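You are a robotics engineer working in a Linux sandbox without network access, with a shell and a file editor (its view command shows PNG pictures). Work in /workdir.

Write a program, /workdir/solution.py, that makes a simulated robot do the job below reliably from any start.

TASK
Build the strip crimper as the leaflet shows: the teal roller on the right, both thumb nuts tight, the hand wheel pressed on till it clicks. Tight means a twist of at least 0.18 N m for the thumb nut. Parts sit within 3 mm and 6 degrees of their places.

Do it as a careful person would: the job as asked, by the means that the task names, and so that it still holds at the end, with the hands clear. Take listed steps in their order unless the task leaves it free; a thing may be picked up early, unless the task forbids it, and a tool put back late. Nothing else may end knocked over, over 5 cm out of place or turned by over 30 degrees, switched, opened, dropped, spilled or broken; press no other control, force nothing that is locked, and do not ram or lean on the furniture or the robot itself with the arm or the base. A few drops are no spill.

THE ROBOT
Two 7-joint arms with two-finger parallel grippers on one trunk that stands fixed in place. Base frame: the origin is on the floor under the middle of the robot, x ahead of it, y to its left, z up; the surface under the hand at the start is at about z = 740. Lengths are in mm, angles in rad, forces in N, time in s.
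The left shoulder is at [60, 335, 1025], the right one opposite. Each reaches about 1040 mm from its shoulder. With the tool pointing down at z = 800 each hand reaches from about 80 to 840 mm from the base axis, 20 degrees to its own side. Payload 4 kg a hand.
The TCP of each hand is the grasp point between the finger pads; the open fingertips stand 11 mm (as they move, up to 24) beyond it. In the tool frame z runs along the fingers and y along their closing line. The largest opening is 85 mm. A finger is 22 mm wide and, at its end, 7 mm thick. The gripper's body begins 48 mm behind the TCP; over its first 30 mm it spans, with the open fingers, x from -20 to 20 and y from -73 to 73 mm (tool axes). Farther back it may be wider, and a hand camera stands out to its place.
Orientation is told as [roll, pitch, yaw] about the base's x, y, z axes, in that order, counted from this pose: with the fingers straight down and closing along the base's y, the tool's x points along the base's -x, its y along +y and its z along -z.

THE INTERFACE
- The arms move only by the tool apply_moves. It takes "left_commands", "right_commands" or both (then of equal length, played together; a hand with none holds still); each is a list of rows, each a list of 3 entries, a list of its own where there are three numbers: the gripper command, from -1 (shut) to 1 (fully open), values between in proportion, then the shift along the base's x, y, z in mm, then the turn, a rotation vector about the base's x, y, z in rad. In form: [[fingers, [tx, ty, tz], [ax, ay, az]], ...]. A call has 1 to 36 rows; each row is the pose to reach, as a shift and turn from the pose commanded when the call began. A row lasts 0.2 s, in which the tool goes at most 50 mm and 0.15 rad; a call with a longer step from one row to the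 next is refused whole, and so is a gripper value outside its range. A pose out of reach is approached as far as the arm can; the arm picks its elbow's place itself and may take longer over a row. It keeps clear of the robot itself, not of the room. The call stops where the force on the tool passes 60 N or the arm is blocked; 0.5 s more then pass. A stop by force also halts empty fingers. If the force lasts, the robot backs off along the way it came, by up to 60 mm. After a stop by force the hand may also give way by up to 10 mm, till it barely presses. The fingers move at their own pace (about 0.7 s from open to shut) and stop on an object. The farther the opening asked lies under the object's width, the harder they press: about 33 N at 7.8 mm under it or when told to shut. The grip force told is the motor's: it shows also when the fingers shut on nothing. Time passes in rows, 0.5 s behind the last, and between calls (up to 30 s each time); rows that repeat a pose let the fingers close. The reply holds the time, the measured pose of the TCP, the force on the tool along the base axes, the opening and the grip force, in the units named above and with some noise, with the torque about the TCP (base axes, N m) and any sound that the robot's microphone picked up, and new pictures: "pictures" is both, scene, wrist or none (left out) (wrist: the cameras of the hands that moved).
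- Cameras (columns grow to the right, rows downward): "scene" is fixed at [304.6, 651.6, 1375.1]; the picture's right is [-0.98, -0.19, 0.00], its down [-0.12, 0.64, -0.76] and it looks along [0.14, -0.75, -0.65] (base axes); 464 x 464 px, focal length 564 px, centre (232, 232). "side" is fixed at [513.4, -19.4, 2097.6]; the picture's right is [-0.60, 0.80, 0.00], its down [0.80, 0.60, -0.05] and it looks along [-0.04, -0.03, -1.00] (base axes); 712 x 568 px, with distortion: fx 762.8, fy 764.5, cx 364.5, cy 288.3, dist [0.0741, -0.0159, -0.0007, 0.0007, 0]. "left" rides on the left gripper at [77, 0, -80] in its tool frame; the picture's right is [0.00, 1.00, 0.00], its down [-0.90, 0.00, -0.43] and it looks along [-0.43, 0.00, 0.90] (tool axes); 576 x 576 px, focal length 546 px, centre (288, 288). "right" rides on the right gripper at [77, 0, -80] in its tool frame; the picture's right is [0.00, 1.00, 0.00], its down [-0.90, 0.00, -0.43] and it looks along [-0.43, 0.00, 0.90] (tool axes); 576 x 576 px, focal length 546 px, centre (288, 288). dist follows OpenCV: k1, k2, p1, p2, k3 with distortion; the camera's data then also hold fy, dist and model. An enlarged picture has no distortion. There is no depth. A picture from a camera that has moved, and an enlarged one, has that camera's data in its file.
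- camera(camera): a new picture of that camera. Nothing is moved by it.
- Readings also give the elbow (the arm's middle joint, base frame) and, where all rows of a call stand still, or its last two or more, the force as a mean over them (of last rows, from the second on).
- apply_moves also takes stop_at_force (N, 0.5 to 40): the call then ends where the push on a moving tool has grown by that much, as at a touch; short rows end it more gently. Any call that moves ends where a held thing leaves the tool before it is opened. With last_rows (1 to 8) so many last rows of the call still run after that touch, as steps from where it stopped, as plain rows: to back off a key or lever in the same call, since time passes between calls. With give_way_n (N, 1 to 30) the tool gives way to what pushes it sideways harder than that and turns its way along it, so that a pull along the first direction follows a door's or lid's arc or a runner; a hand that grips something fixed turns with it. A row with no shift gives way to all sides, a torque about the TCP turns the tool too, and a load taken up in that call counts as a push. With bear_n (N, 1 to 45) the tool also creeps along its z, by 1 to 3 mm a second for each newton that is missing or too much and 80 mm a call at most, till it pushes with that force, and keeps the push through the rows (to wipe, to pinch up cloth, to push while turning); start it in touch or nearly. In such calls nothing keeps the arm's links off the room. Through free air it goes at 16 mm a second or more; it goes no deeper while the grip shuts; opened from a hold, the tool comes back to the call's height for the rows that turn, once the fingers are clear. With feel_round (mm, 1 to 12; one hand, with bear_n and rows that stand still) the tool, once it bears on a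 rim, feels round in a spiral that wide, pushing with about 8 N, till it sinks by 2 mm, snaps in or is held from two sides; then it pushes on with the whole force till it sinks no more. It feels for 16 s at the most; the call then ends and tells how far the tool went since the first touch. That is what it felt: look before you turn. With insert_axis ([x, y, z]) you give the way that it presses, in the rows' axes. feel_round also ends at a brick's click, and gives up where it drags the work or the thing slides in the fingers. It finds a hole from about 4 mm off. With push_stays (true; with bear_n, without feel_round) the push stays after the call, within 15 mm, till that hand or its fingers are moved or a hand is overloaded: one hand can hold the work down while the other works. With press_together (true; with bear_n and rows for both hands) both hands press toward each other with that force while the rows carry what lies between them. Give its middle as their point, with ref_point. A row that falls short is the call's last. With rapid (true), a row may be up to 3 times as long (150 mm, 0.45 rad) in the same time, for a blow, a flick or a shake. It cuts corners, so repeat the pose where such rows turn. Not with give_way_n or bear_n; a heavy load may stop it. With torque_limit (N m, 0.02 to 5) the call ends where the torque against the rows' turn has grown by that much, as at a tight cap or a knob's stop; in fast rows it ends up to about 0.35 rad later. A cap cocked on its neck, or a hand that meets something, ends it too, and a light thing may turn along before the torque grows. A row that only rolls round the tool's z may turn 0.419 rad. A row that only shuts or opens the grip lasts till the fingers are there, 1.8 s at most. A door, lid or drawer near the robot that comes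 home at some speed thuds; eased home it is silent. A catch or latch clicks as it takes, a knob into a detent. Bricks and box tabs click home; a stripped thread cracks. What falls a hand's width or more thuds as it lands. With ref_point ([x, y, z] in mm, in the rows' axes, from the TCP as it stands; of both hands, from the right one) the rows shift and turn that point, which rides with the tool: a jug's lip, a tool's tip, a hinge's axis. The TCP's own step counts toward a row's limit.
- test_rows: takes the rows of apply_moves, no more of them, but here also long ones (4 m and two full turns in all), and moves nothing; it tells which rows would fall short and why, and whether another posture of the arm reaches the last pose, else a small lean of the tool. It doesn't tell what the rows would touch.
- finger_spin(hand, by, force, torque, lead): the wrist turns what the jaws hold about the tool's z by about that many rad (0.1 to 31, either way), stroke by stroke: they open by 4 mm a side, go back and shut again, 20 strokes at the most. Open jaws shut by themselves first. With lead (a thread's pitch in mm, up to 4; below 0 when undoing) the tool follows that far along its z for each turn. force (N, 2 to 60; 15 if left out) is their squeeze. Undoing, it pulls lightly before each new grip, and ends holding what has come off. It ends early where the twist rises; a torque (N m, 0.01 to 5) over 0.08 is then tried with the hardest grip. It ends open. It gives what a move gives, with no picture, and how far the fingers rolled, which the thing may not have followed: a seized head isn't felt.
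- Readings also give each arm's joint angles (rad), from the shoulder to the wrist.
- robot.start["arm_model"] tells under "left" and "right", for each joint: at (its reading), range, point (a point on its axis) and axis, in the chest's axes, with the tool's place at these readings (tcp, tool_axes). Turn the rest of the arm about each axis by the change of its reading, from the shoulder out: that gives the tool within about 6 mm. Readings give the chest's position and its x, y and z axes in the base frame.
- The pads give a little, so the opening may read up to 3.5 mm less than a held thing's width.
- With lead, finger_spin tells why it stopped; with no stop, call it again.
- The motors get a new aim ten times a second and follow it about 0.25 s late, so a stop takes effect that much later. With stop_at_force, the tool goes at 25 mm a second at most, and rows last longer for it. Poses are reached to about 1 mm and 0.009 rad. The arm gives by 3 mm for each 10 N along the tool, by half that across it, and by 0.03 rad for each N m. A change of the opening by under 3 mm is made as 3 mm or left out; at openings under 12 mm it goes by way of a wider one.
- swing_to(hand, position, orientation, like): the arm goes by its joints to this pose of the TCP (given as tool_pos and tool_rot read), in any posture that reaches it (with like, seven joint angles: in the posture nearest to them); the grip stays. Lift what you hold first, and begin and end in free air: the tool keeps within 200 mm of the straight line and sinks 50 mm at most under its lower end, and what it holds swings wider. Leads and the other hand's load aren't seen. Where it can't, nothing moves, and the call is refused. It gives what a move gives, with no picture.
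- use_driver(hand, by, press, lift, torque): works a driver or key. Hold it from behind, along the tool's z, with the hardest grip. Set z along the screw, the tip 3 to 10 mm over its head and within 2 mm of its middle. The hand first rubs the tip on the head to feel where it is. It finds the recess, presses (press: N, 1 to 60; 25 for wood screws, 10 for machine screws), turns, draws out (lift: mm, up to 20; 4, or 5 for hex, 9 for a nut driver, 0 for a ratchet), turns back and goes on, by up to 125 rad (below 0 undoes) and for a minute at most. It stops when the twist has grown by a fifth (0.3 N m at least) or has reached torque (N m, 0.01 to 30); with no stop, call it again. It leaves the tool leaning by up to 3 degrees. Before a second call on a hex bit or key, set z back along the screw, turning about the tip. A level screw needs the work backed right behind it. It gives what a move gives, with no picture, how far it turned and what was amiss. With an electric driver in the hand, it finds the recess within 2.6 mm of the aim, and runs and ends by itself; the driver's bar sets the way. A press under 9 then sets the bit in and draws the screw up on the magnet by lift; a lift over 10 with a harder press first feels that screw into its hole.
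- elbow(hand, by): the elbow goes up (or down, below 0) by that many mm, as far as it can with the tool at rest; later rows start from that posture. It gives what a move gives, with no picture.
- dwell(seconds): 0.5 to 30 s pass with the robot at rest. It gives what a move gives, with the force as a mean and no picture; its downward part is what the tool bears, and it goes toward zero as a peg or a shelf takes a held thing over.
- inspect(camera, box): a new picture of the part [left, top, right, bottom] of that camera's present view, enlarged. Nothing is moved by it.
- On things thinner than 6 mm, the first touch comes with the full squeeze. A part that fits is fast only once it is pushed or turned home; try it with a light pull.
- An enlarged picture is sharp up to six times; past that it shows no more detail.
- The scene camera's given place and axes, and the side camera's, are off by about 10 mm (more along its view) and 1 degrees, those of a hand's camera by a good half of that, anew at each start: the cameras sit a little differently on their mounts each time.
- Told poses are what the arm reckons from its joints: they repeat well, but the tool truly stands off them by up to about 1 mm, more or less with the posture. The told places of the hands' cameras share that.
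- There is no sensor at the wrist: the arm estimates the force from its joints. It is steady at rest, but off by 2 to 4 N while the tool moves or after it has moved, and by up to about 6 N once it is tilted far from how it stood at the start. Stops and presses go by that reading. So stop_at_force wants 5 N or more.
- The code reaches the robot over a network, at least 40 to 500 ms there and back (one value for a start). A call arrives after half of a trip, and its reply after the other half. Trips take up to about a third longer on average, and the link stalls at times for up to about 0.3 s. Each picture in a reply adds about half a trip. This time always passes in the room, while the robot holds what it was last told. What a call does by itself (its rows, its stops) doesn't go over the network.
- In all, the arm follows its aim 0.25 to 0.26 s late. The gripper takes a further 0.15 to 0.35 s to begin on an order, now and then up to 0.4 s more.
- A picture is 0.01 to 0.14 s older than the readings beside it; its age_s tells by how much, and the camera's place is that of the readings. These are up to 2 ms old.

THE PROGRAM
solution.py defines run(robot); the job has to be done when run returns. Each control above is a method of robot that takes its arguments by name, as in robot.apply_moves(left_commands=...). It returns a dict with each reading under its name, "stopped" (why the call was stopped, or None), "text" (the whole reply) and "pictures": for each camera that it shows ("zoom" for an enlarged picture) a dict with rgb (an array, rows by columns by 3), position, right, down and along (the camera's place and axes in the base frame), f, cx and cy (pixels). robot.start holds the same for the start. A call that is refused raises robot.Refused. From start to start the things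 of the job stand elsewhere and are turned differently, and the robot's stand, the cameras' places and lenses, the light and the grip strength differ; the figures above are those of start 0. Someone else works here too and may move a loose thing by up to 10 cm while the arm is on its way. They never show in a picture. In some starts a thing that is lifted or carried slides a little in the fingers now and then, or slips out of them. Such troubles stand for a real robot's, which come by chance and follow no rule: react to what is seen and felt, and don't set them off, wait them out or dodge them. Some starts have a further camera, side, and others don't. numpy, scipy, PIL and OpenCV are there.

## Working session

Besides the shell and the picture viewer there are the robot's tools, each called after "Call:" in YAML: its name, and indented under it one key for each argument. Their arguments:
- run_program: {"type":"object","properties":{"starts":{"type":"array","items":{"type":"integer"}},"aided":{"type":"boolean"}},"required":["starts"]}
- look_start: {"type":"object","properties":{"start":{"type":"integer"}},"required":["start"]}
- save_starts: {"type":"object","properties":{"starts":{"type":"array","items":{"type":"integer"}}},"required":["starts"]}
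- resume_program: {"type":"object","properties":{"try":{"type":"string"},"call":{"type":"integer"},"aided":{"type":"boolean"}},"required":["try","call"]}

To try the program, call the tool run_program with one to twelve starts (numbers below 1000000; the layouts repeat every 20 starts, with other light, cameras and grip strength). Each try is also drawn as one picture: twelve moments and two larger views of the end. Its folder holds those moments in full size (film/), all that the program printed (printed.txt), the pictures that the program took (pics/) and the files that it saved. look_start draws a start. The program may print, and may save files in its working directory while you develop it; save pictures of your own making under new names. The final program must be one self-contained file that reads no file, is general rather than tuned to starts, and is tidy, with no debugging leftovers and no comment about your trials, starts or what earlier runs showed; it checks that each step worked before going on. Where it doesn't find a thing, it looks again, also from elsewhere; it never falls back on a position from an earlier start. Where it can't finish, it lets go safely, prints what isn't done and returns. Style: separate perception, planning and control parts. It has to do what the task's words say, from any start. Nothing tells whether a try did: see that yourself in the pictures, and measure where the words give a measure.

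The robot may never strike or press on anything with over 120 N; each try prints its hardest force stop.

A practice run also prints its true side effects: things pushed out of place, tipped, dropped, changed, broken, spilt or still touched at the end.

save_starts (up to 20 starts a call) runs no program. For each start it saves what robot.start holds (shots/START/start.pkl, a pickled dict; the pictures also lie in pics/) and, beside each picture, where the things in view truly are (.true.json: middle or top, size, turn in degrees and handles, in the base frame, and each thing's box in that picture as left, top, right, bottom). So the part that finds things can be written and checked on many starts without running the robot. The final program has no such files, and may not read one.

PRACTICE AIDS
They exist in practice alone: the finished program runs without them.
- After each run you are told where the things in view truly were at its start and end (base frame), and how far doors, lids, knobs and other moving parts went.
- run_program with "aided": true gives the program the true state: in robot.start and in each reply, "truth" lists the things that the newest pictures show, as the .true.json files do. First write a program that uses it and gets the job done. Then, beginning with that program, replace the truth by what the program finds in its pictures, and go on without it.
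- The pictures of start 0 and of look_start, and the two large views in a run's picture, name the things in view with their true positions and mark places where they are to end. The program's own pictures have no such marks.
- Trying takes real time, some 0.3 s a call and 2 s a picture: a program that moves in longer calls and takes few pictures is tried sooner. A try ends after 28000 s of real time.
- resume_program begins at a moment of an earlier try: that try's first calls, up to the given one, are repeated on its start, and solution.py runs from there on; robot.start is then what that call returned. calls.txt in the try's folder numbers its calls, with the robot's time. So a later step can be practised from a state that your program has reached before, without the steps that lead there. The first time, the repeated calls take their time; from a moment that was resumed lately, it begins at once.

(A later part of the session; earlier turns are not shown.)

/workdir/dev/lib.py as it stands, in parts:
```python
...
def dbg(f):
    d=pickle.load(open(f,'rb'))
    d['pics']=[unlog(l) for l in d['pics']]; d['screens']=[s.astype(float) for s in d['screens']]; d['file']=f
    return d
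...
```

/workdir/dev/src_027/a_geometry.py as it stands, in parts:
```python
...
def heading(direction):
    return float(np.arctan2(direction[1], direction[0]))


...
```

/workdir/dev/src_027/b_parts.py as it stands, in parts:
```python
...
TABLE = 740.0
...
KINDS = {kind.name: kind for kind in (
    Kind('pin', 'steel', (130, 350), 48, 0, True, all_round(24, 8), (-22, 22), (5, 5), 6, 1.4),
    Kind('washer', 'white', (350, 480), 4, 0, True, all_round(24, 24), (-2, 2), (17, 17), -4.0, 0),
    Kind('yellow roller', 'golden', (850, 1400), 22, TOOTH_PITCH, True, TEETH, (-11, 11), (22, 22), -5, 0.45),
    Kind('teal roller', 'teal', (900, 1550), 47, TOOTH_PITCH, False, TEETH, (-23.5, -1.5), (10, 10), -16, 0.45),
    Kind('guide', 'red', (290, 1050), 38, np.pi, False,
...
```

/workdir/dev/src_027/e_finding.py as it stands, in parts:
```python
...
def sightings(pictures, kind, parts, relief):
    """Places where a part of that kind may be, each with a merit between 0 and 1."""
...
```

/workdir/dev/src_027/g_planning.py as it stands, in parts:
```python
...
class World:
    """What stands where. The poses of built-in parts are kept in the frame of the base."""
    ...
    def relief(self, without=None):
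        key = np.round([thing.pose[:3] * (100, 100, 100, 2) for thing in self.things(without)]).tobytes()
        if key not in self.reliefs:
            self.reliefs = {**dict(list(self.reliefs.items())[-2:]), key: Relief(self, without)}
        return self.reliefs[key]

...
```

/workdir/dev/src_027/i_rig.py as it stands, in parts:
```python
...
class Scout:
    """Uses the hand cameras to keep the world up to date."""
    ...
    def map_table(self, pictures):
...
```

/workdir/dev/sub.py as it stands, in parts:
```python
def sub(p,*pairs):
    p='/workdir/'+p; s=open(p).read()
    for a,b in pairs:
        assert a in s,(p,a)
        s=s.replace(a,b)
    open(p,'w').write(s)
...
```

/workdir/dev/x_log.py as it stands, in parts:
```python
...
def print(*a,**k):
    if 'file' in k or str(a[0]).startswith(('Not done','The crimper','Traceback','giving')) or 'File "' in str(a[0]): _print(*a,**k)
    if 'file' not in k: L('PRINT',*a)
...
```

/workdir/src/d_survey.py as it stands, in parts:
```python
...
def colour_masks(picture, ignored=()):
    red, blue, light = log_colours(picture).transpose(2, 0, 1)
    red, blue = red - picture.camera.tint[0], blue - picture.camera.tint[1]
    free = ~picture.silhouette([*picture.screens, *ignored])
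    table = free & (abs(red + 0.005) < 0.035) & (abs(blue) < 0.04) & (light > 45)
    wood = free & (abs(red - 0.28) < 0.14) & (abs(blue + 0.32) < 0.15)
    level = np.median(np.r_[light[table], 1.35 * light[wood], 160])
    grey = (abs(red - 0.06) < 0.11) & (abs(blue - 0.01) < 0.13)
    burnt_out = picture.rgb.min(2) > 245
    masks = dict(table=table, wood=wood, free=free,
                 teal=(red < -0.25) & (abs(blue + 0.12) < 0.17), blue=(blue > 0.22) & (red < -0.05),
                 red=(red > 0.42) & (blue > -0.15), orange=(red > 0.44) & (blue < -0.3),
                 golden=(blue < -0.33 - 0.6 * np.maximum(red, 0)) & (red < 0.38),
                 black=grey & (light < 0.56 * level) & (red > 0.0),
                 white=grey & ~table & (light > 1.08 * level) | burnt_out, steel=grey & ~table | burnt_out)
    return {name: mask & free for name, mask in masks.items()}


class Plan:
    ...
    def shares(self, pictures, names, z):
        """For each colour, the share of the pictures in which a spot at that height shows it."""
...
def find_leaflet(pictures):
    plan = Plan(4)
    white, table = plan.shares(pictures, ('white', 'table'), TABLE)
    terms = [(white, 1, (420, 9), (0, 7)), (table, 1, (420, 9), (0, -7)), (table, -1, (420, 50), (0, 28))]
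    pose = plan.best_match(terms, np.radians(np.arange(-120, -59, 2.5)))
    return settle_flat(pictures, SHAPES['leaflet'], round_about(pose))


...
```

Call:
run_program:
  starts: [5053,5000,62,63,64,65,66,67]
  aided: true

```text
start 5053: the program ran to its end; ended at 1313 s after 707 calls; force stops 0; side effects: none; picture: runs/037_start5053/film.png
truly, at the start (base frame, mm): crimper base middle [482.0, -46.0, 775.0], turned -101.0 degrees; axle pin middle [574.0, 231.0, 772.0], turned -92.0 degrees; thick washer middle [570.0, 138.0, 758.0], turned -92.0 degrees; spacer middle [684.0, -365.0, 753.0], turned 94.0 degrees; slotted strip guide middle [433.0, 227.0, 767.0], turned -92.0 degrees; axle pin middle [572.0, 186.0, 772.0], turned -92.0 degrees; thick washer middle [569.0, 100.0, 758.0], turned -92.0 degrees; spacer middle [495.0, -315.0, 761.0], turned -90.0 degrees; slotted strip guide middle [356.0, 154.0, 746.0], turned -95.0 degrees; short fluted roller middle [461.0, 357.0, 751.0], turned -48.0 degrees; necked fluted roller middle [523.0, 117.0, 771.0], turned 176.0 degrees; top plate middle [565.0, -330.0, 762.0], turned -90.0 degrees; thumb nut middle [382.0, -283.0, 750.0], turned 145.0 degrees; thumb nut middle [430.0, -324.0, 754.0], turned -90.0 degrees; hand wheel middle [455.0, -388.0, 759.0], turned -90.0 degrees; board of rollers middle [501.0, 174.0, 751.0], turned -92.0 degrees
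truly, at the end (base frame, mm): crimper base middle [482.0, -46.0, 775.0], turned -101.0 degrees; axle pin middle [574.0, 231.0, 772.0], turned -92.0 degrees; thick washer middle [570.0, 138.0, 758.0], turned -92.0 degrees; spacer middle [684.0, -365.0, 753.0], turned 94.0 degrees; slotted strip guide middle [433.0, 227.0, 767.0], turned -92.0 degrees; axle pin middle [572.0, 186.0, 772.0], turned -92.0 degrees; thick washer middle [569.0, 100.0, 758.0], turned -92.0 degrees; spacer middle [495.0, -315.0, 761.0], turned -90.0 degrees; slotted strip guide middle [356.0, 154.0, 746.0], turned -95.0 degrees; short fluted roller middle [461.0, 357.0, 751.0], turned -48.0 degrees; necked fluted roller middle [523.0, 117.0, 771.0], turned 176.0 degrees; top plate middle [565.0, -330.0, 762.0], turned -90.0 degrees; thumb nut middle [382.0, -283.0, 750.0], turned 145.0 degrees; thumb nut middle [430.0, -324.0, 754.0], turned -90.0 degrees; hand wheel middle [455.0, -388.0, 759.0], turned -90.0 degrees; board of frame parts middle [500.0, -330.0, 750.0], turned -90.0 degrees
Not done: left axle pin, right axle pin, left washer, right washer, yellow roller, teal roller, far strip guide, near strip guide, left spacer, right spacer, top plate, left thumb nut, right thumb nut, hand wheel

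start 5000: the program ran to its end; ended at 1631 s after 728 calls; force stops 0; side effects: none; picture: runs/037_start5000/film.png
truly, at the start (base frame, mm): crimper base middle [446.0, 4.0, 775.0], turned -102.0 degrees; axle pin middle [515.0, 289.0, 772.0], turned -94.0 degrees; thick washer middle [508.0, 196.0, 758.0], turned -94.0 degrees; spacer middle [599.0, -300.0, 753.0], turned 151.0 degrees; slotted strip guide middle [375.0, 289.0, 767.0], turned -94.0 degrees; axle pin middle [512.0, 244.0, 772.0], turned -94.0 degrees; thick washer middle [506.0, 158.0, 758.0], turned -94.0 degrees; spacer middle [445.0, -265.0, 761.0], turned -90.0 degrees; slotted strip guide middle [580.0, 161.0, 746.0], turned -69.0 degrees; short fluted roller middle [565.0, 265.0, 756.0], turned -71.0 degrees; necked fluted roller middle [414.0, 154.0, 771.0], turned -12.0 degrees; top plate middle [515.0, -280.0, 762.0], turned -90.0 degrees; thumb nut middle [303.0, -181.0, 746.0], turned -80.0 degrees; thumb nut middle [297.0, -350.0, 746.0], turned 167.0 degrees; hand wheel middle [405.0, -338.0, 759.0], turned -90.0 degrees; board of rollers middle [441.0, 235.0, 751.0], turned -94.0 degrees
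truly, at the end (base frame, mm): crimper base middle [446.0, 4.0, 775.0], turned -101.0 degrees; thick washer middle [443.0, -13.0, 766.0], turned -77.0 degrees; spacer middle [458.0, 61.0, 777.0], turned -145.0 degrees; slotted strip guide middle [481.0, -3.0, 768.0], turned -101.0 degrees; axle pin middle [450.0, 21.0, 773.0], turned -150.0 degrees; thick washer middle [449.0, 21.0, 766.0], turned -60.0 degrees; spacer middle [435.0, -53.0, 777.0], turned -57.0 degrees; slotted strip guide middle [411.0, 11.0, 768.0], turned -102.0 degrees; short fluted roller middle [450.0, 21.0, 779.0], turned -153.0 degrees; necked fluted roller middle [443.0, -14.0, 791.0], turned -14.0 degrees; top plate middle [446.0, 4.0, 793.0], turned -102.0 degrees; thumb nut middle [458.0, 61.0, 802.0], turned -75.0 degrees; thumb nut middle [435.0, -53.0, 802.0], turned 173.0 degrees; hand wheel middle [443.0, -14.0, 816.0], turned -51.0 degrees; board of frame parts middle [450.0, -280.0, 750.0], turned -90.0 degrees; board of rollers middle [441.0, 235.0, 751.0], turned -94.0 degrees
The crimper is built.

start 62: the program ran to its end; ended at 1518 s after 634 calls; force stops 0; side effects: none; picture: runs/037_start62/film.png
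truly, at the start (base frame, mm): crimper base middle [435.0, -127.0, 775.0], turned -69.0 degrees; axle pin middle [508.0, 184.0, 772.0], turned -96.0 degrees; thick washer middle [498.0, 90.0, 758.0], turned -96.0 degrees; spacer middle [378.0, -508.0, 753.0], turned -101.0 degrees; slotted strip guide middle [368.0, 189.0, 767.0], turned -96.0 degrees; axle pin middle [504.0, 139.0, 772.0], turned -96.0 degrees; thick washer middle [494.0, 52.0, 758.0], turned -96.0 degrees; spacer middle [445.0, -365.0, 761.0], turned -90.0 degrees; slotted strip guide middle [601.0, 89.0, 759.0], turned -84.0 degrees; short fluted roller middle [454.0, 210.0, 759.0], turned -157.0 degrees; necked fluted roller middle [385.0, 58.0, 771.0], turned 177.0 degrees; top plate middle [515.0, -380.0, 762.0], turned -90.0 degrees; thumb nut middle [273.0, -220.0, 746.0], turned 144.0 degrees; thumb nut middle [380.0, -374.0, 754.0], turned -90.0 degrees; hand wheel middle [307.0, -376.0, 751.0], turned -179.0 degrees; board of rollers middle [432.0, 131.0, 751.0], turned -96.0 degrees
truly, at the end (base frame, mm): crimper base middle [435.0, -127.0, 775.0], turned -69.0 degrees; axle pin middle [429.0, -111.0, 773.0], turned -136.0 degrees; thick washer middle [442.0, -142.0, 766.0], turned -61.0 degrees; spacer middle [456.0, -181.0, 777.0], turned -107.0 degrees; slotted strip guide middle [469.0, -114.0, 768.0], turned -69.0 degrees; thick washer middle [429.0, -111.0, 766.0], turned -62.0 degrees; spacer middle [414.0, -73.0, 777.0], turned -9.0 degrees; slotted strip guide middle [401.0, -140.0, 768.0], turned -69.0 degrees; short fluted roller middle [429.0, -111.0, 779.0], turned 163.0 degrees; necked fluted roller middle [442.0, -142.0, 791.0], turned 149.0 degrees; top plate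 middle [435.0, -126.0, 793.0], turned -69.0 degrees; thumb nut middle [414.0, -73.0, 802.0], turned 139.0 degrees; thumb nut middle [456.0, -181.0, 802.0], turned -100.0 degrees; hand wheel middle [442.0, -142.0, 816.0], turned -139.0 degrees; board of frame parts middle [450.0, -380.0, 750.0], turned -90.0 degrees; board of rollers middle [432.0, 132.0, 751.0], turned -96.0 degrees
The crimper is built.

start 63: the program ran to its end; ended at 1613 s after 617 calls; force stops 0; side effects: none; picture: runs/037_start63/film.png
truly, at the start (base frame, mm): crimper base middle [486.0, -63.0, 775.0], turned -94.0 degrees; axle pin middle [502.0, 247.0, 772.0], turned -100.0 degrees; thick washer middle [485.0, 155.0, 758.0], turned -100.0 degrees; spacer middle [323.0, -326.0, 748.0], turned -82.0 degrees; slotted strip guide middle [362.0, 262.0, 767.0], turned -100.0 degrees; axle pin middle [494.0, 203.0, 772.0], turned -100.0 degrees; thick washer middle [479.0, 117.0, 758.0], turned -100.0 degrees; spacer middle [445.0, -303.0, 761.0], turned -83.0 degrees; slotted strip guide middle [597.0, 278.0, 759.0], turned 46.0 degrees; short fluted roller middle [403.0, 275.0, 759.0], turned 171.0 degrees; necked fluted roller middle [408.0, 112.0, 771.0], turned 20.0 degrees; top plate middle [517.0, -310.0, 762.0], turned -83.0 degrees; thumb nut middle [296.0, -153.0, 746.0], turned 172.0 degrees; thumb nut middle [290.0, -369.0, 746.0], turned -170.0 degrees; hand wheel middle [414.0, -381.0, 759.0], turned -83.0 degrees; board of frame parts middle [452.0, -318.0, 750.0], turned -83.0 degrees
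truly, at the end (base frame, mm): crimper base middle [486.0, -63.0, 775.0], turned -94.0 degrees; axle pin middle [485.0, -80.0, 773.0], turned -133.0 degrees; thick washer middle [484.0, -81.0, 766.0], turned -74.0 degrees; spacer middle [481.0, -121.0, 777.0], turned -136.0 degrees; slotted strip guide middle [449.0, -60.0, 768.0], turned 86.0 degrees; axle pin middle [487.0, -46.0, 773.0], turned -148.0 degrees; thick washer middle [487.0, -46.0, 766.0], turned -59.0 degrees; spacer middle [490.0, -5.0, 777.0], turned -27.0 degrees; slotted strip guide middle [522.0, -66.0, 768.0], turned 86.0 degrees; short fluted roller middle [487.0, -46.0, 779.0], turned 111.0 degrees; necked fluted roller middle [485.0, -80.0, 791.0], turned 47.0 degrees; top plate middle [486.0, -63.0, 793.0], turned -94.0 degrees; thumb nut middle [490.0, -5.0, 802.0], turned 171.0 degrees; thumb nut middle [481.0, -121.0, 802.0], turned -143.0 degrees; hand wheel middle [485.0, -80.0, 816.0], turned -44.0 degrees; board of frame parts middle [452.0, -318.0, 750.0], turned -83.0 degrees
The crimper is built.

start 64: the program ran to its end; ended at 1568 s after 626 calls; force stops 0; side effects: none; picture: runs/037_start64/film.png
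truly, at the start (base frame, mm): crimper base middle [477.0, 15.0, 775.0], turned -96.0 degrees; axle pin middle [517.0, 353.0, 772.0], turned -77.0 degrees; thick washer middle [538.0, 261.0, 758.0], turned -77.0 degrees; spacer middle [617.0, -237.0, 753.0], turned -112.0 degrees; slotted strip guide middle [383.0, 313.0, 767.0], turned -77.0 degrees; axle pin middle [527.0, 309.0, 772.0], turned -77.0 degrees; thick washer middle [546.0, 224.0, 758.0], turned -77.0 degrees; spacer middle [445.0, -215.0, 761.0], turned -90.0 degrees; slotted strip guide middle [401.0, 364.0, 767.0], turned 23.0 degrees; short fluted roller middle [570.0, 354.0, 756.0], turned 52.0 degrees; necked fluted roller middle [499.0, 215.0, 771.0], turned -73.0 degrees; top plate middle [515.0, -230.0, 762.0], turned -90.0 degrees; thumb nut middle [333.0, -195.0, 751.0], turned 172.0 degrees; thumb nut middle [293.0, -210.0, 746.0], turned -80.0 degrees; hand wheel middle [405.0, -288.0, 759.0], turned -90.0 degrees; board of frame parts middle [450.0, -230.0, 750.0], turned -90.0 degrees
truly, at the end (base frame, mm): crimper base middle [477.0, 15.0, 775.0], turned -96.0 degrees; axle pin middle [479.0, 32.0, 773.0], turned -143.0 degrees; thick washer middle [479.0, 32.0, 766.0], turned -54.0 degrees; spacer middle [483.0, 73.0, 777.0], turned -57.0 degrees; slotted strip guide middle [512.0, 11.0, 768.0], turned -96.0 degrees; axle pin middle [475.0, -2.0, 773.0], turned -129.0 degrees; thick washer middle [476.0, -2.0, 766.0], turned -130.0 degrees; spacer middle [471.0, -42.0, 777.0], turned -36.0 degrees; slotted strip guide middle [441.0, 19.0, 768.0], turned -96.0 degrees; short fluted roller middle [479.0, 33.0, 779.0], turned -43.0 degrees; necked fluted roller middle [476.0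, -1.0, 791.0], turned -168.0 degrees; top plate middle [477.0, 15.0, 793.0], turned -96.0 degrees; thumb nut middle [471.0, -42.0, 802.0], turned 99.0 degrees; thumb nut middle [483.0, 73.0, 802.0], turned -125.0 degrees; hand wheel middle [476.0, -1.0, 816.0], turned -46.0 degrees; board of rollers middle [462.0, 279.0, 751.0], turned -77.0 degrees
The crimper is built.

start 65: the program ran to its end; ended at 1644 s after 687 calls; force stops 0; side effects: none; picture: runs/037_start65/film.png
truly, at the start (base frame, mm): crimper base middle [390.0, -125.0, 775.0], turned -64.0 degrees; axle pin middle [450.0, 205.0, 772.0], turned -86.0 degrees; thick washer middle [456.0, 111.0, 758.0], turned -86.0 degrees; spacer middle [294.0, -383.0, 761.0], turned 121.0 degrees; slotted strip guide middle [311.0, 185.0, 767.0], turned -86.0 degrees; axle pin middle [453.0, 160.0, 772.0], turned -86.0 degrees; thick washer middle [459.0, 73.0, 758.0], turned -86.0 degrees; spacer middle [393.0, -364.0, 761.0], turned -90.0 degrees; slotted strip guide middle [538.0, 97.0, 759.0], turned -83.0 degrees; short fluted roller middle [270.0, 246.0, 755.0], turned 9.0 degrees; necked fluted roller middle [370.0, 57.0, 771.0], turned 102.0 degrees; top plate middle [463.0, -379.0, 762.0], turned -90.0 degrees; thumb nut middle [254.0, -246.0, 746.0], turned -68.0 degrees; thumb nut middle [236.0, -296.0, 746.0], turned 106.0 degrees; hand wheel middle [354.0, -437.0, 759.0], turned -90.0 degrees; crimper leaflet middle [691.0, -124.0, 873.0], turned -98.0 degrees
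truly, at the end (base frame, mm): crimper base middle [391.0, -126.0, 775.0], turned -64.0 degrees; axle pin middle [398.0, -141.0, 773.0], turned -121.0 degrees; thick washer middle [398.0, -141.0, 766.0], turned -58.0 degrees; spacer middle [365.0, -73.0, 777.0], turned -152.0 degrees; slotted strip guide middle [358.0, -141.0, 768.0], turned -64.0 degrees; axle pin middle [383.0, -110.0, 773.0], turned -105.0 degrees; thick washer middle [383.0, -110.0, 766.0], turned -45.0 degrees; spacer middle [416.0, -178.0, 777.0], turned -48.0 degrees; slotted strip guide middle [423.0, -110.0, 768.0], turned -64.0 degrees; short fluted roller middle [383.0, -110.0, 779.0], turned -142.0 degrees; necked fluted roller middle [398.0, -140.0, 791.0], turned 3.0 degrees; top plate middle [390.0, -125.0, 793.0], turned -64.0 degrees; thumb nut middle [365.0, -73.0, 802.0], turned -79.0 degrees; thumb nut middle [416.0, -178.0, 802.0], turned 54.0 degrees; hand wheel middle [398.0, -140.0, 816.0], turned -14.0 degrees; board of frame parts middle [398.0, -379.0, 750.0], turned -90.0 degrees
The crimper is built.

start 66: the program ran to its end; ended at 1437 s after 611 calls; force stops 0; side effects: none; picture: runs/037_start66/film.png
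truly, at the start (base frame, mm): crimper base middle [485.0, -177.0, 775.0], turned -86.0 degrees; axle pin middle [524.0, 139.0, 772.0], turned -93.0 degrees; thick washer middle [519.0, 45.0, 758.0], turned -93.0 degrees; spacer middle [289.0, -273.0, 753.0], turned 174.0 degrees; slotted strip guide middle [384.0, 137.0, 767.0], turned -93.0 degrees; axle pin middle [522.0, 94.0, 772.0], turned -93.0 degrees; thick washer middle [517.0, 7.0, 758.0], turned -93.0 degrees; spacer middle [445.0, -415.0, 761.0], turned -90.0 degrees; slotted strip guide middle [292.0, 82.0, 759.0], turned -61.0 degrees; short fluted roller middle [499.0, 191.0, 756.0], turned 142.0 degrees; necked fluted roller middle [453.0, 1.0, 771.0], turned -66.0 degrees; top plate middle [515.0, -430.0, 762.0], turned -90.0 degrees; thumb nut middle [285.0, -320.0, 746.0], turned 17.0 degrees; thumb nut middle [314.0, -400.0, 746.0], turned 127.0 degrees; hand wheel middle [405.0, -488.0, 759.0], turned -90.0 degrees; board of rollers middle [451.0, 83.0, 751.0], turned -93.0 degrees
truly, at the end (base frame, mm): crimper base middle [485.0, -178.0, 775.0], turned -87.0 degrees; axle pin middle [486.0, -196.0, 773.0], turned -75.0 degrees; thick washer middle [484.0, -161.0, 766.0], turned -121.0 degrees; spacer middle [488.0, -236.0, 777.0], turned 88.0 degrees; slotted strip guide middle [449.0, -180.0, 768.0], turned -87.0 degrees; axle pin middle [484.0, -161.0, 773.0], turned -136.0 degrees; thick washer middle [486.0, -196.0, 766.0], turned -121.0 degrees; spacer middle [482.0, -120.0, 777.0], turned -12.0 degrees; slotted strip guide middle [521.0, -176.0, 768.0], turned -87.0 degrees; short fluted roller middle [484.0, -161.0, 779.0], turned -9.0 degrees; necked fluted roller middle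 [486.0, -196.0, 791.0], turned -29.0 degrees; top plate middle [485.0, -178.0, 793.0], turned -87.0 degrees; thumb nut middle [488.0, -236.0, 802.0], turned 34.0 degrees; thumb nut middle [482.0, -120.0, 802.0], turned 148.0 degrees; hand wheel middle [486.0, -196.0, 816.0], turned -37.0 degrees; board of frame parts middle [450.0, -430.0, 750.0], turned -90.0 degrees
The crimper is built.

start 67: the program ran to its end; ended at 1419 s after 600 calls; force stops 0; side effects: none; picture: runs/037_start67/film.png
truly, at the start (base frame, mm): crimper base middle [568.0, -17.0, 775.0], turned -65.0 degrees; axle pin middle [620.0, 290.0, 772.0], turned -90.0 degrees; thick washer middle [620.0, 196.0, 758.0], turned -90.0 degrees; spacer middle [398.0, 99.0, 753.0], turned 34.0 degrees; slotted strip guide middle [480.0, 280.0, 767.0], turned -90.0 degrees; axle pin middle [620.0, 245.0, 772.0], turned -90.0 degrees; thick washer middle [620.0, 158.0, 758.0], turned -90.0 degrees; spacer middle [545.0, -265.0, 761.0], turned -90.0 degrees; slotted strip guide middle [406.0, 148.0, 759.0], turned -168.0 degrees; short fluted roller middle [673.0, 221.0, 756.0], turned -51.0 degrees; necked fluted roller middle [559.0, 193.0, 771.0], turned -143.0 degrees; top plate middle [615.0, -280.0, 762.0], turned -90.0 degrees; thumb nut middle [392.0, -239.0, 746.0], turned -159.0 degrees; thumb nut middle [432.0, -321.0, 750.0], turned 0.0 degrees; hand wheel middle [505.0, -338.0, 759.0], turned -90.0 degrees; board of rollers middle [550.0, 230.0, 751.0], turned -90.0 degrees
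truly, at the end (base frame, mm): crimper base middle [568.0, -17.0, 775.0], turned -65.0 degrees; axle pin middle [560.0, -2.0, 773.0], turned -124.0 degrees; thick washer middle [575.0, -33.0, 766.0], turned -36.0 degrees; spacer middle [592.0, -70.0, 777.0], turned 73.0 degrees; slotted strip guide middle [601.0, -2.0, 768.0], turned -65.0 degrees; axle pin middle [575.0, -33.0, 773.0], turned -108.0 degrees; thick washer middle [560.0, -2.0, 766.0], turned -50.0 degrees; spacer middle [543.0, 36.0, 777.0], turned -20.0 degrees; slotted strip guide middle [535.0, -33.0, 768.0], turned 115.0 degrees; short fluted roller middle [560.0, -2.0, 779.0], turned -116.0 degrees; necked fluted roller middle [575.0, -33.0, 791.0], turned 176.0 degrees; top plate middle [567.0, -17.0, 793.0], turned -65.0 degrees; thumb nut middle [543.0, 35.0, 802.0], turned -160.0 degrees; thumb nut middle [592.0, -70.0, 802.0], turned 107.0 degrees; hand wheel middle [575.0, -33.0, 816.0], turned -54.0 degrees; board of frame parts middle [550.0, -280.0, 750.0], turned -90.0 degrees
The crimper is built.
```

```bash
cd /workdir; for s in 5053 5000 62 63 64 65 66 67; do echo == $s; grep -E "PRINT|SET_DOWN" runs/037_start$s/log.txt | head -14 | cut -c1-160; done; grep -E "fixtures|mount|refined|SURVEY" runs/037_start5053/log.txt | head -20 | cut -c1-200
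```

```text
== 5053
[75 130s] PRINT left axle pin: the leaflet was not found
[105 186s] PRINT left axle pin: the leaflet was not found
[134 237s] PRINT left axle pin: the leaflet was not found
[320 612s] PRINT left axle pin: the pin is no longer where it was
[356 661s] PRINT left axle pin: the leaflet was not found
[386 718s] PRINT left axle pin: the leaflet was not found
[416 774s] PRINT left axle pin: the leaflet was not found
[445 824s] PRINT left axle pin: the leaflet was not found
[610 1143s] PRINT left axle pin: the fingers met something beside the pin
[646 1194s] PRINT left axle pin: the leaflet was not found
[676 1246s] PRINT left axle pin: the leaflet was not found
[706 1297s] PRINT left axle pin: the leaflet was not found
[707 1313s] PRINT Not done: left axle pin, right axle pin, left washer, right washer, yellow roller, teal roller, far strip guide, near strip guide, left spacer
== 5000
[368 662s] SET_DOWN
[387 699s] PRINT near strip guide: the guide is no longer where it was
[456 802s] PRINT near strip guide: the left arm fell short
[728 1631s] PRINT The crimper is built.
== 62
[420 787s] PRINT right spacer: the spacer is no longer where it was
[634 1518s] PRINT The crimper is built.
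== 63
[431 882s] SET_DOWN
[617 1613s] PRINT The crimper is built.
== 64
[307 582s] PRINT teal roller: the teal roller is no longer where it was
[626 1568s] PRINT The crimper is built.
== 65
[406 760s] PRINT left spacer: the spacer is no longer where it was
[592 1272s] SET_DOWN
[687 1644s] PRINT The crimper is built.
== 66
[611 1437s] PRINT The crimper is built.
== 67
[513 1088s] SET_DOWN
[600 1418s] PRINT The crimper is built.
[5 9s] mount 0.78 59.2 [-1.2  0.2  6.2 -0.4  0.3  0.2]
[10 19s] mount 0.62 45.2 [-0.5  0.4  6.2 -0.3  0.   0.3]
[15 29s] mount 0.71 68.5 [-0.5  0.3  6.2 -0.3  0.   0.3]
[30 61s] mount 0.92 59.2 [ 1.8 -4.9 -4.2  0.5 -0.1 -0.3]
[35 71s] mount 0.87 45.2 [ 1.9 -4.6 -4.3  0.5 -0.1 -0.1]
[40 81s] mount 0.82 67.2 [ 1.7 -4.8 -4.3  0.4 -0.  -0.3]
[75 130s] SURVEY s001
[105 186s] SURVEY s002
[134 237s] SURVEY s003
[163 289s] SURVEY s004
[163 289s] fixtures [('leaflet', [982.0, 296.0], -90), ('roller board', [502.0, -330.0], 90), ('frame board', [764.0, -202.0], -98), ('base', [484.0, -45.0], -101)]
[178 323s] refined True mount [ 2.  -4.5 -4.   0.6 -0.2 -0.2] told [-0.1 -0.  -0.1 -0.  -0.  -0.1]
[178 323s] SURVEY s005
[178 323s] fixtures [('leaflet', [984.0, 294.0], -90), ('roller board', [502.0, -330.0], 90), ('frame board', [764.0, -202.0], -98), ('base', [484.0, -46.0], -101)]
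[190 359s] refined True mount [-1.6 -0.2  5.8 -0.5  0.5  0.1] told [ 0.   0.1 -0.1 -0.  -0.1 -0. ]
[190 359s] SURVEY s006
[190 359s] fixtures [('leaflet', [984.0, 294.0], -90), ('roller board', [501.0, -328.0], 90), ('frame board', [501.0, -328.0], -90), ('base', [482.0, -45.0], -101)]
[356 661s] SURVEY s027
[386 718s] SURVEY s028
[416 774s] SURVEY s029
```

```bash
cd /workdir/dev; cat > ed.py <<'E'
from sub import *
sub('src/d_survey.py',('''    burnt_out = picture.rgb.min(2) > 245
''','''    paper, burnt_out = grey & ~table & (light > 1.08 * level), picture.rgb.min(2) > 245
'''),('''white=grey & ~table & (light > 1.08 * level) | burnt_out, steel=grey & ~table | burnt_out)''','''paper=paper, white=paper | burnt_out, steel=grey & ~table | burnt_out)'''),
('''    white, table = plan.shares(pictures, ('white', 'table'), TABLE)
    terms = [(white, 1,''','''    paper, table = plan.shares(pictures, ('paper', 'table'), TABLE)
    terms = [(paper, 1,'''))
E
python ed.py; cat > t56.py <<'E'
from lib import *
import types
for f in sys.argv[1:]:
    d=dbg(f); w=World(); sc=Scout(types.SimpleNamespace(hands=[]),w)
    try: sc.map_table(d['pics'])
    except Setback as s: print(f,s); continue
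    print(f[-20:],[(n,v[:2,3].round().tolist(),round(np.degrees(heading(v[:,0])))) for n,v in w.fixtures.items()])
    for n in ('washer','pin'):
        r=sightings(d['pics'],KINDS[n],[],w.relief()); print('  ',n,[(round(float(m),2),*s[:2].round().astype(int).tolist()) for m,s in sorted(r,key=lambda e:-e[0])[:6]])
E
python t56.py ../runs/037_start5053/s00[1-4].pkl ../runs/037_start5053/s027.pkl ../runs/037_start5000/s001.pkl ../runs/037_start62/s001.pkl
```

```text
7_start5053/s001.pkl [('leaflet', [673.0, -77.0], -98), ('roller board', [501.0, 175.0], -92), ('frame board', [502.0, -330.0], -90), ('base', [484.0, -45.0], -101)]
   washer [(0.52, 436, -326), (0.46, 570, 100), (0.31, 571, 138), (0.17, 743, 129), (0.06, 476, 29)]
   pin [(0.67, 669, -358), (0.47, 471, -102), (0.35, 179, 261), (0.33, 424, -323), (0.32, 493, 9), (0.27, 559, 242)]
7_start5053/s002.pkl [('leaflet', [673.0, -77.0], -98), ('roller board', [501.0, 174.0], -92), ('frame board', [502.0, -330.0], -90), ('base', [484.0, -45.0], -101)]
   washer [(0.44, 570, 100), (0.41, 571, 138), (0.37, 435, -322), (0.28, 248, -143), (0.1, 297, -184)]
   pin [(0.53, 177, 131), (0.52, 665, -357), (0.45, 178, 24), (0.45, 177, 89), (0.44, 178, 157), (0.34, 471, -103)]
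7_start5053/s003.pkl [('leaflet', [674.0, -78.0], -98), ('roller board', [501.0, 174.0], -92), ('frame board', [502.0, -330.0], -90), ('base', [484.0, -45.0], -101)]
   washer [(0.51, 437, -327), (0.3, 570, 99), (0.18, 293, -223), (0.18, 295, -246), (0.18, 434, 227), (0.16, 569, 138)]
   pin [(0.6, 666, -360), (0.58, 470, -104), (0.46, 178, 174), (0.4, 492, 9), (0.35, 178, 67), (0.34, 178, 258)]
../runs/037_start5053/s004.pkl the roller board was not found
7_start5053/s027.pkl [('leaflet', [691.0, -89.0], -99), ('roller board', [502.0, 174.0], -92), ('frame board', [501.0, -329.0], -90), ('base', [482.0, -45.0], -101)]
   washer [(0.36, 570, 138), (0.33, 569, 100), (0.17, 241, 102), (0.13, 436, 232), (0.11, 573, 204)]
   pin [(0.63, 661, -354), (0.57, 481, -304), (0.37, 468, -99), (0.28, 568, 99), (0.27, 563, 180), (0.24, 569, 137)]
7_start5000/s001.pkl [('leaflet', [638.0, -28.0], -94), ('roller board', [439.0, 234.0], -94), ('frame board', [450.0, -281.0], -90), ('base', [445.0, 3.0], -101)]
   washer [(0.71, 504, 156), (0.64, 507, 195), (0.38, 279, 446), (0.28, 305, -179), (0.18, 575, 191), (0.16, 598, 184)]
   pin [(0.85, 455, 60), (0.82, 506, 244), (0.81, 509, 287), (0.79, 584, -298), (0.74, 432, -53), (0.47, 504, 155)]
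037_start62/s001.pkl [('leaflet', [649.0, -120.0], -86), ('roller board', [432.0, 131.0], -96), ('frame board', [451.0, -381.0], -90), ('base', [436.0, -128.0], -69)]
   washer [(0.88, 494, 51), (0.74, 498, 90), (0.17, 251, 408), (0.15, 243, 282), (0.14, 244, 314), (0.07, 243, 170)]
   pin [(0.86, 504, 181), (0.84, 500, 136), (0.78, 413, -73), (0.62, 380, -495), (0.62, 455, -180), (0.45, 497, 90)]
```

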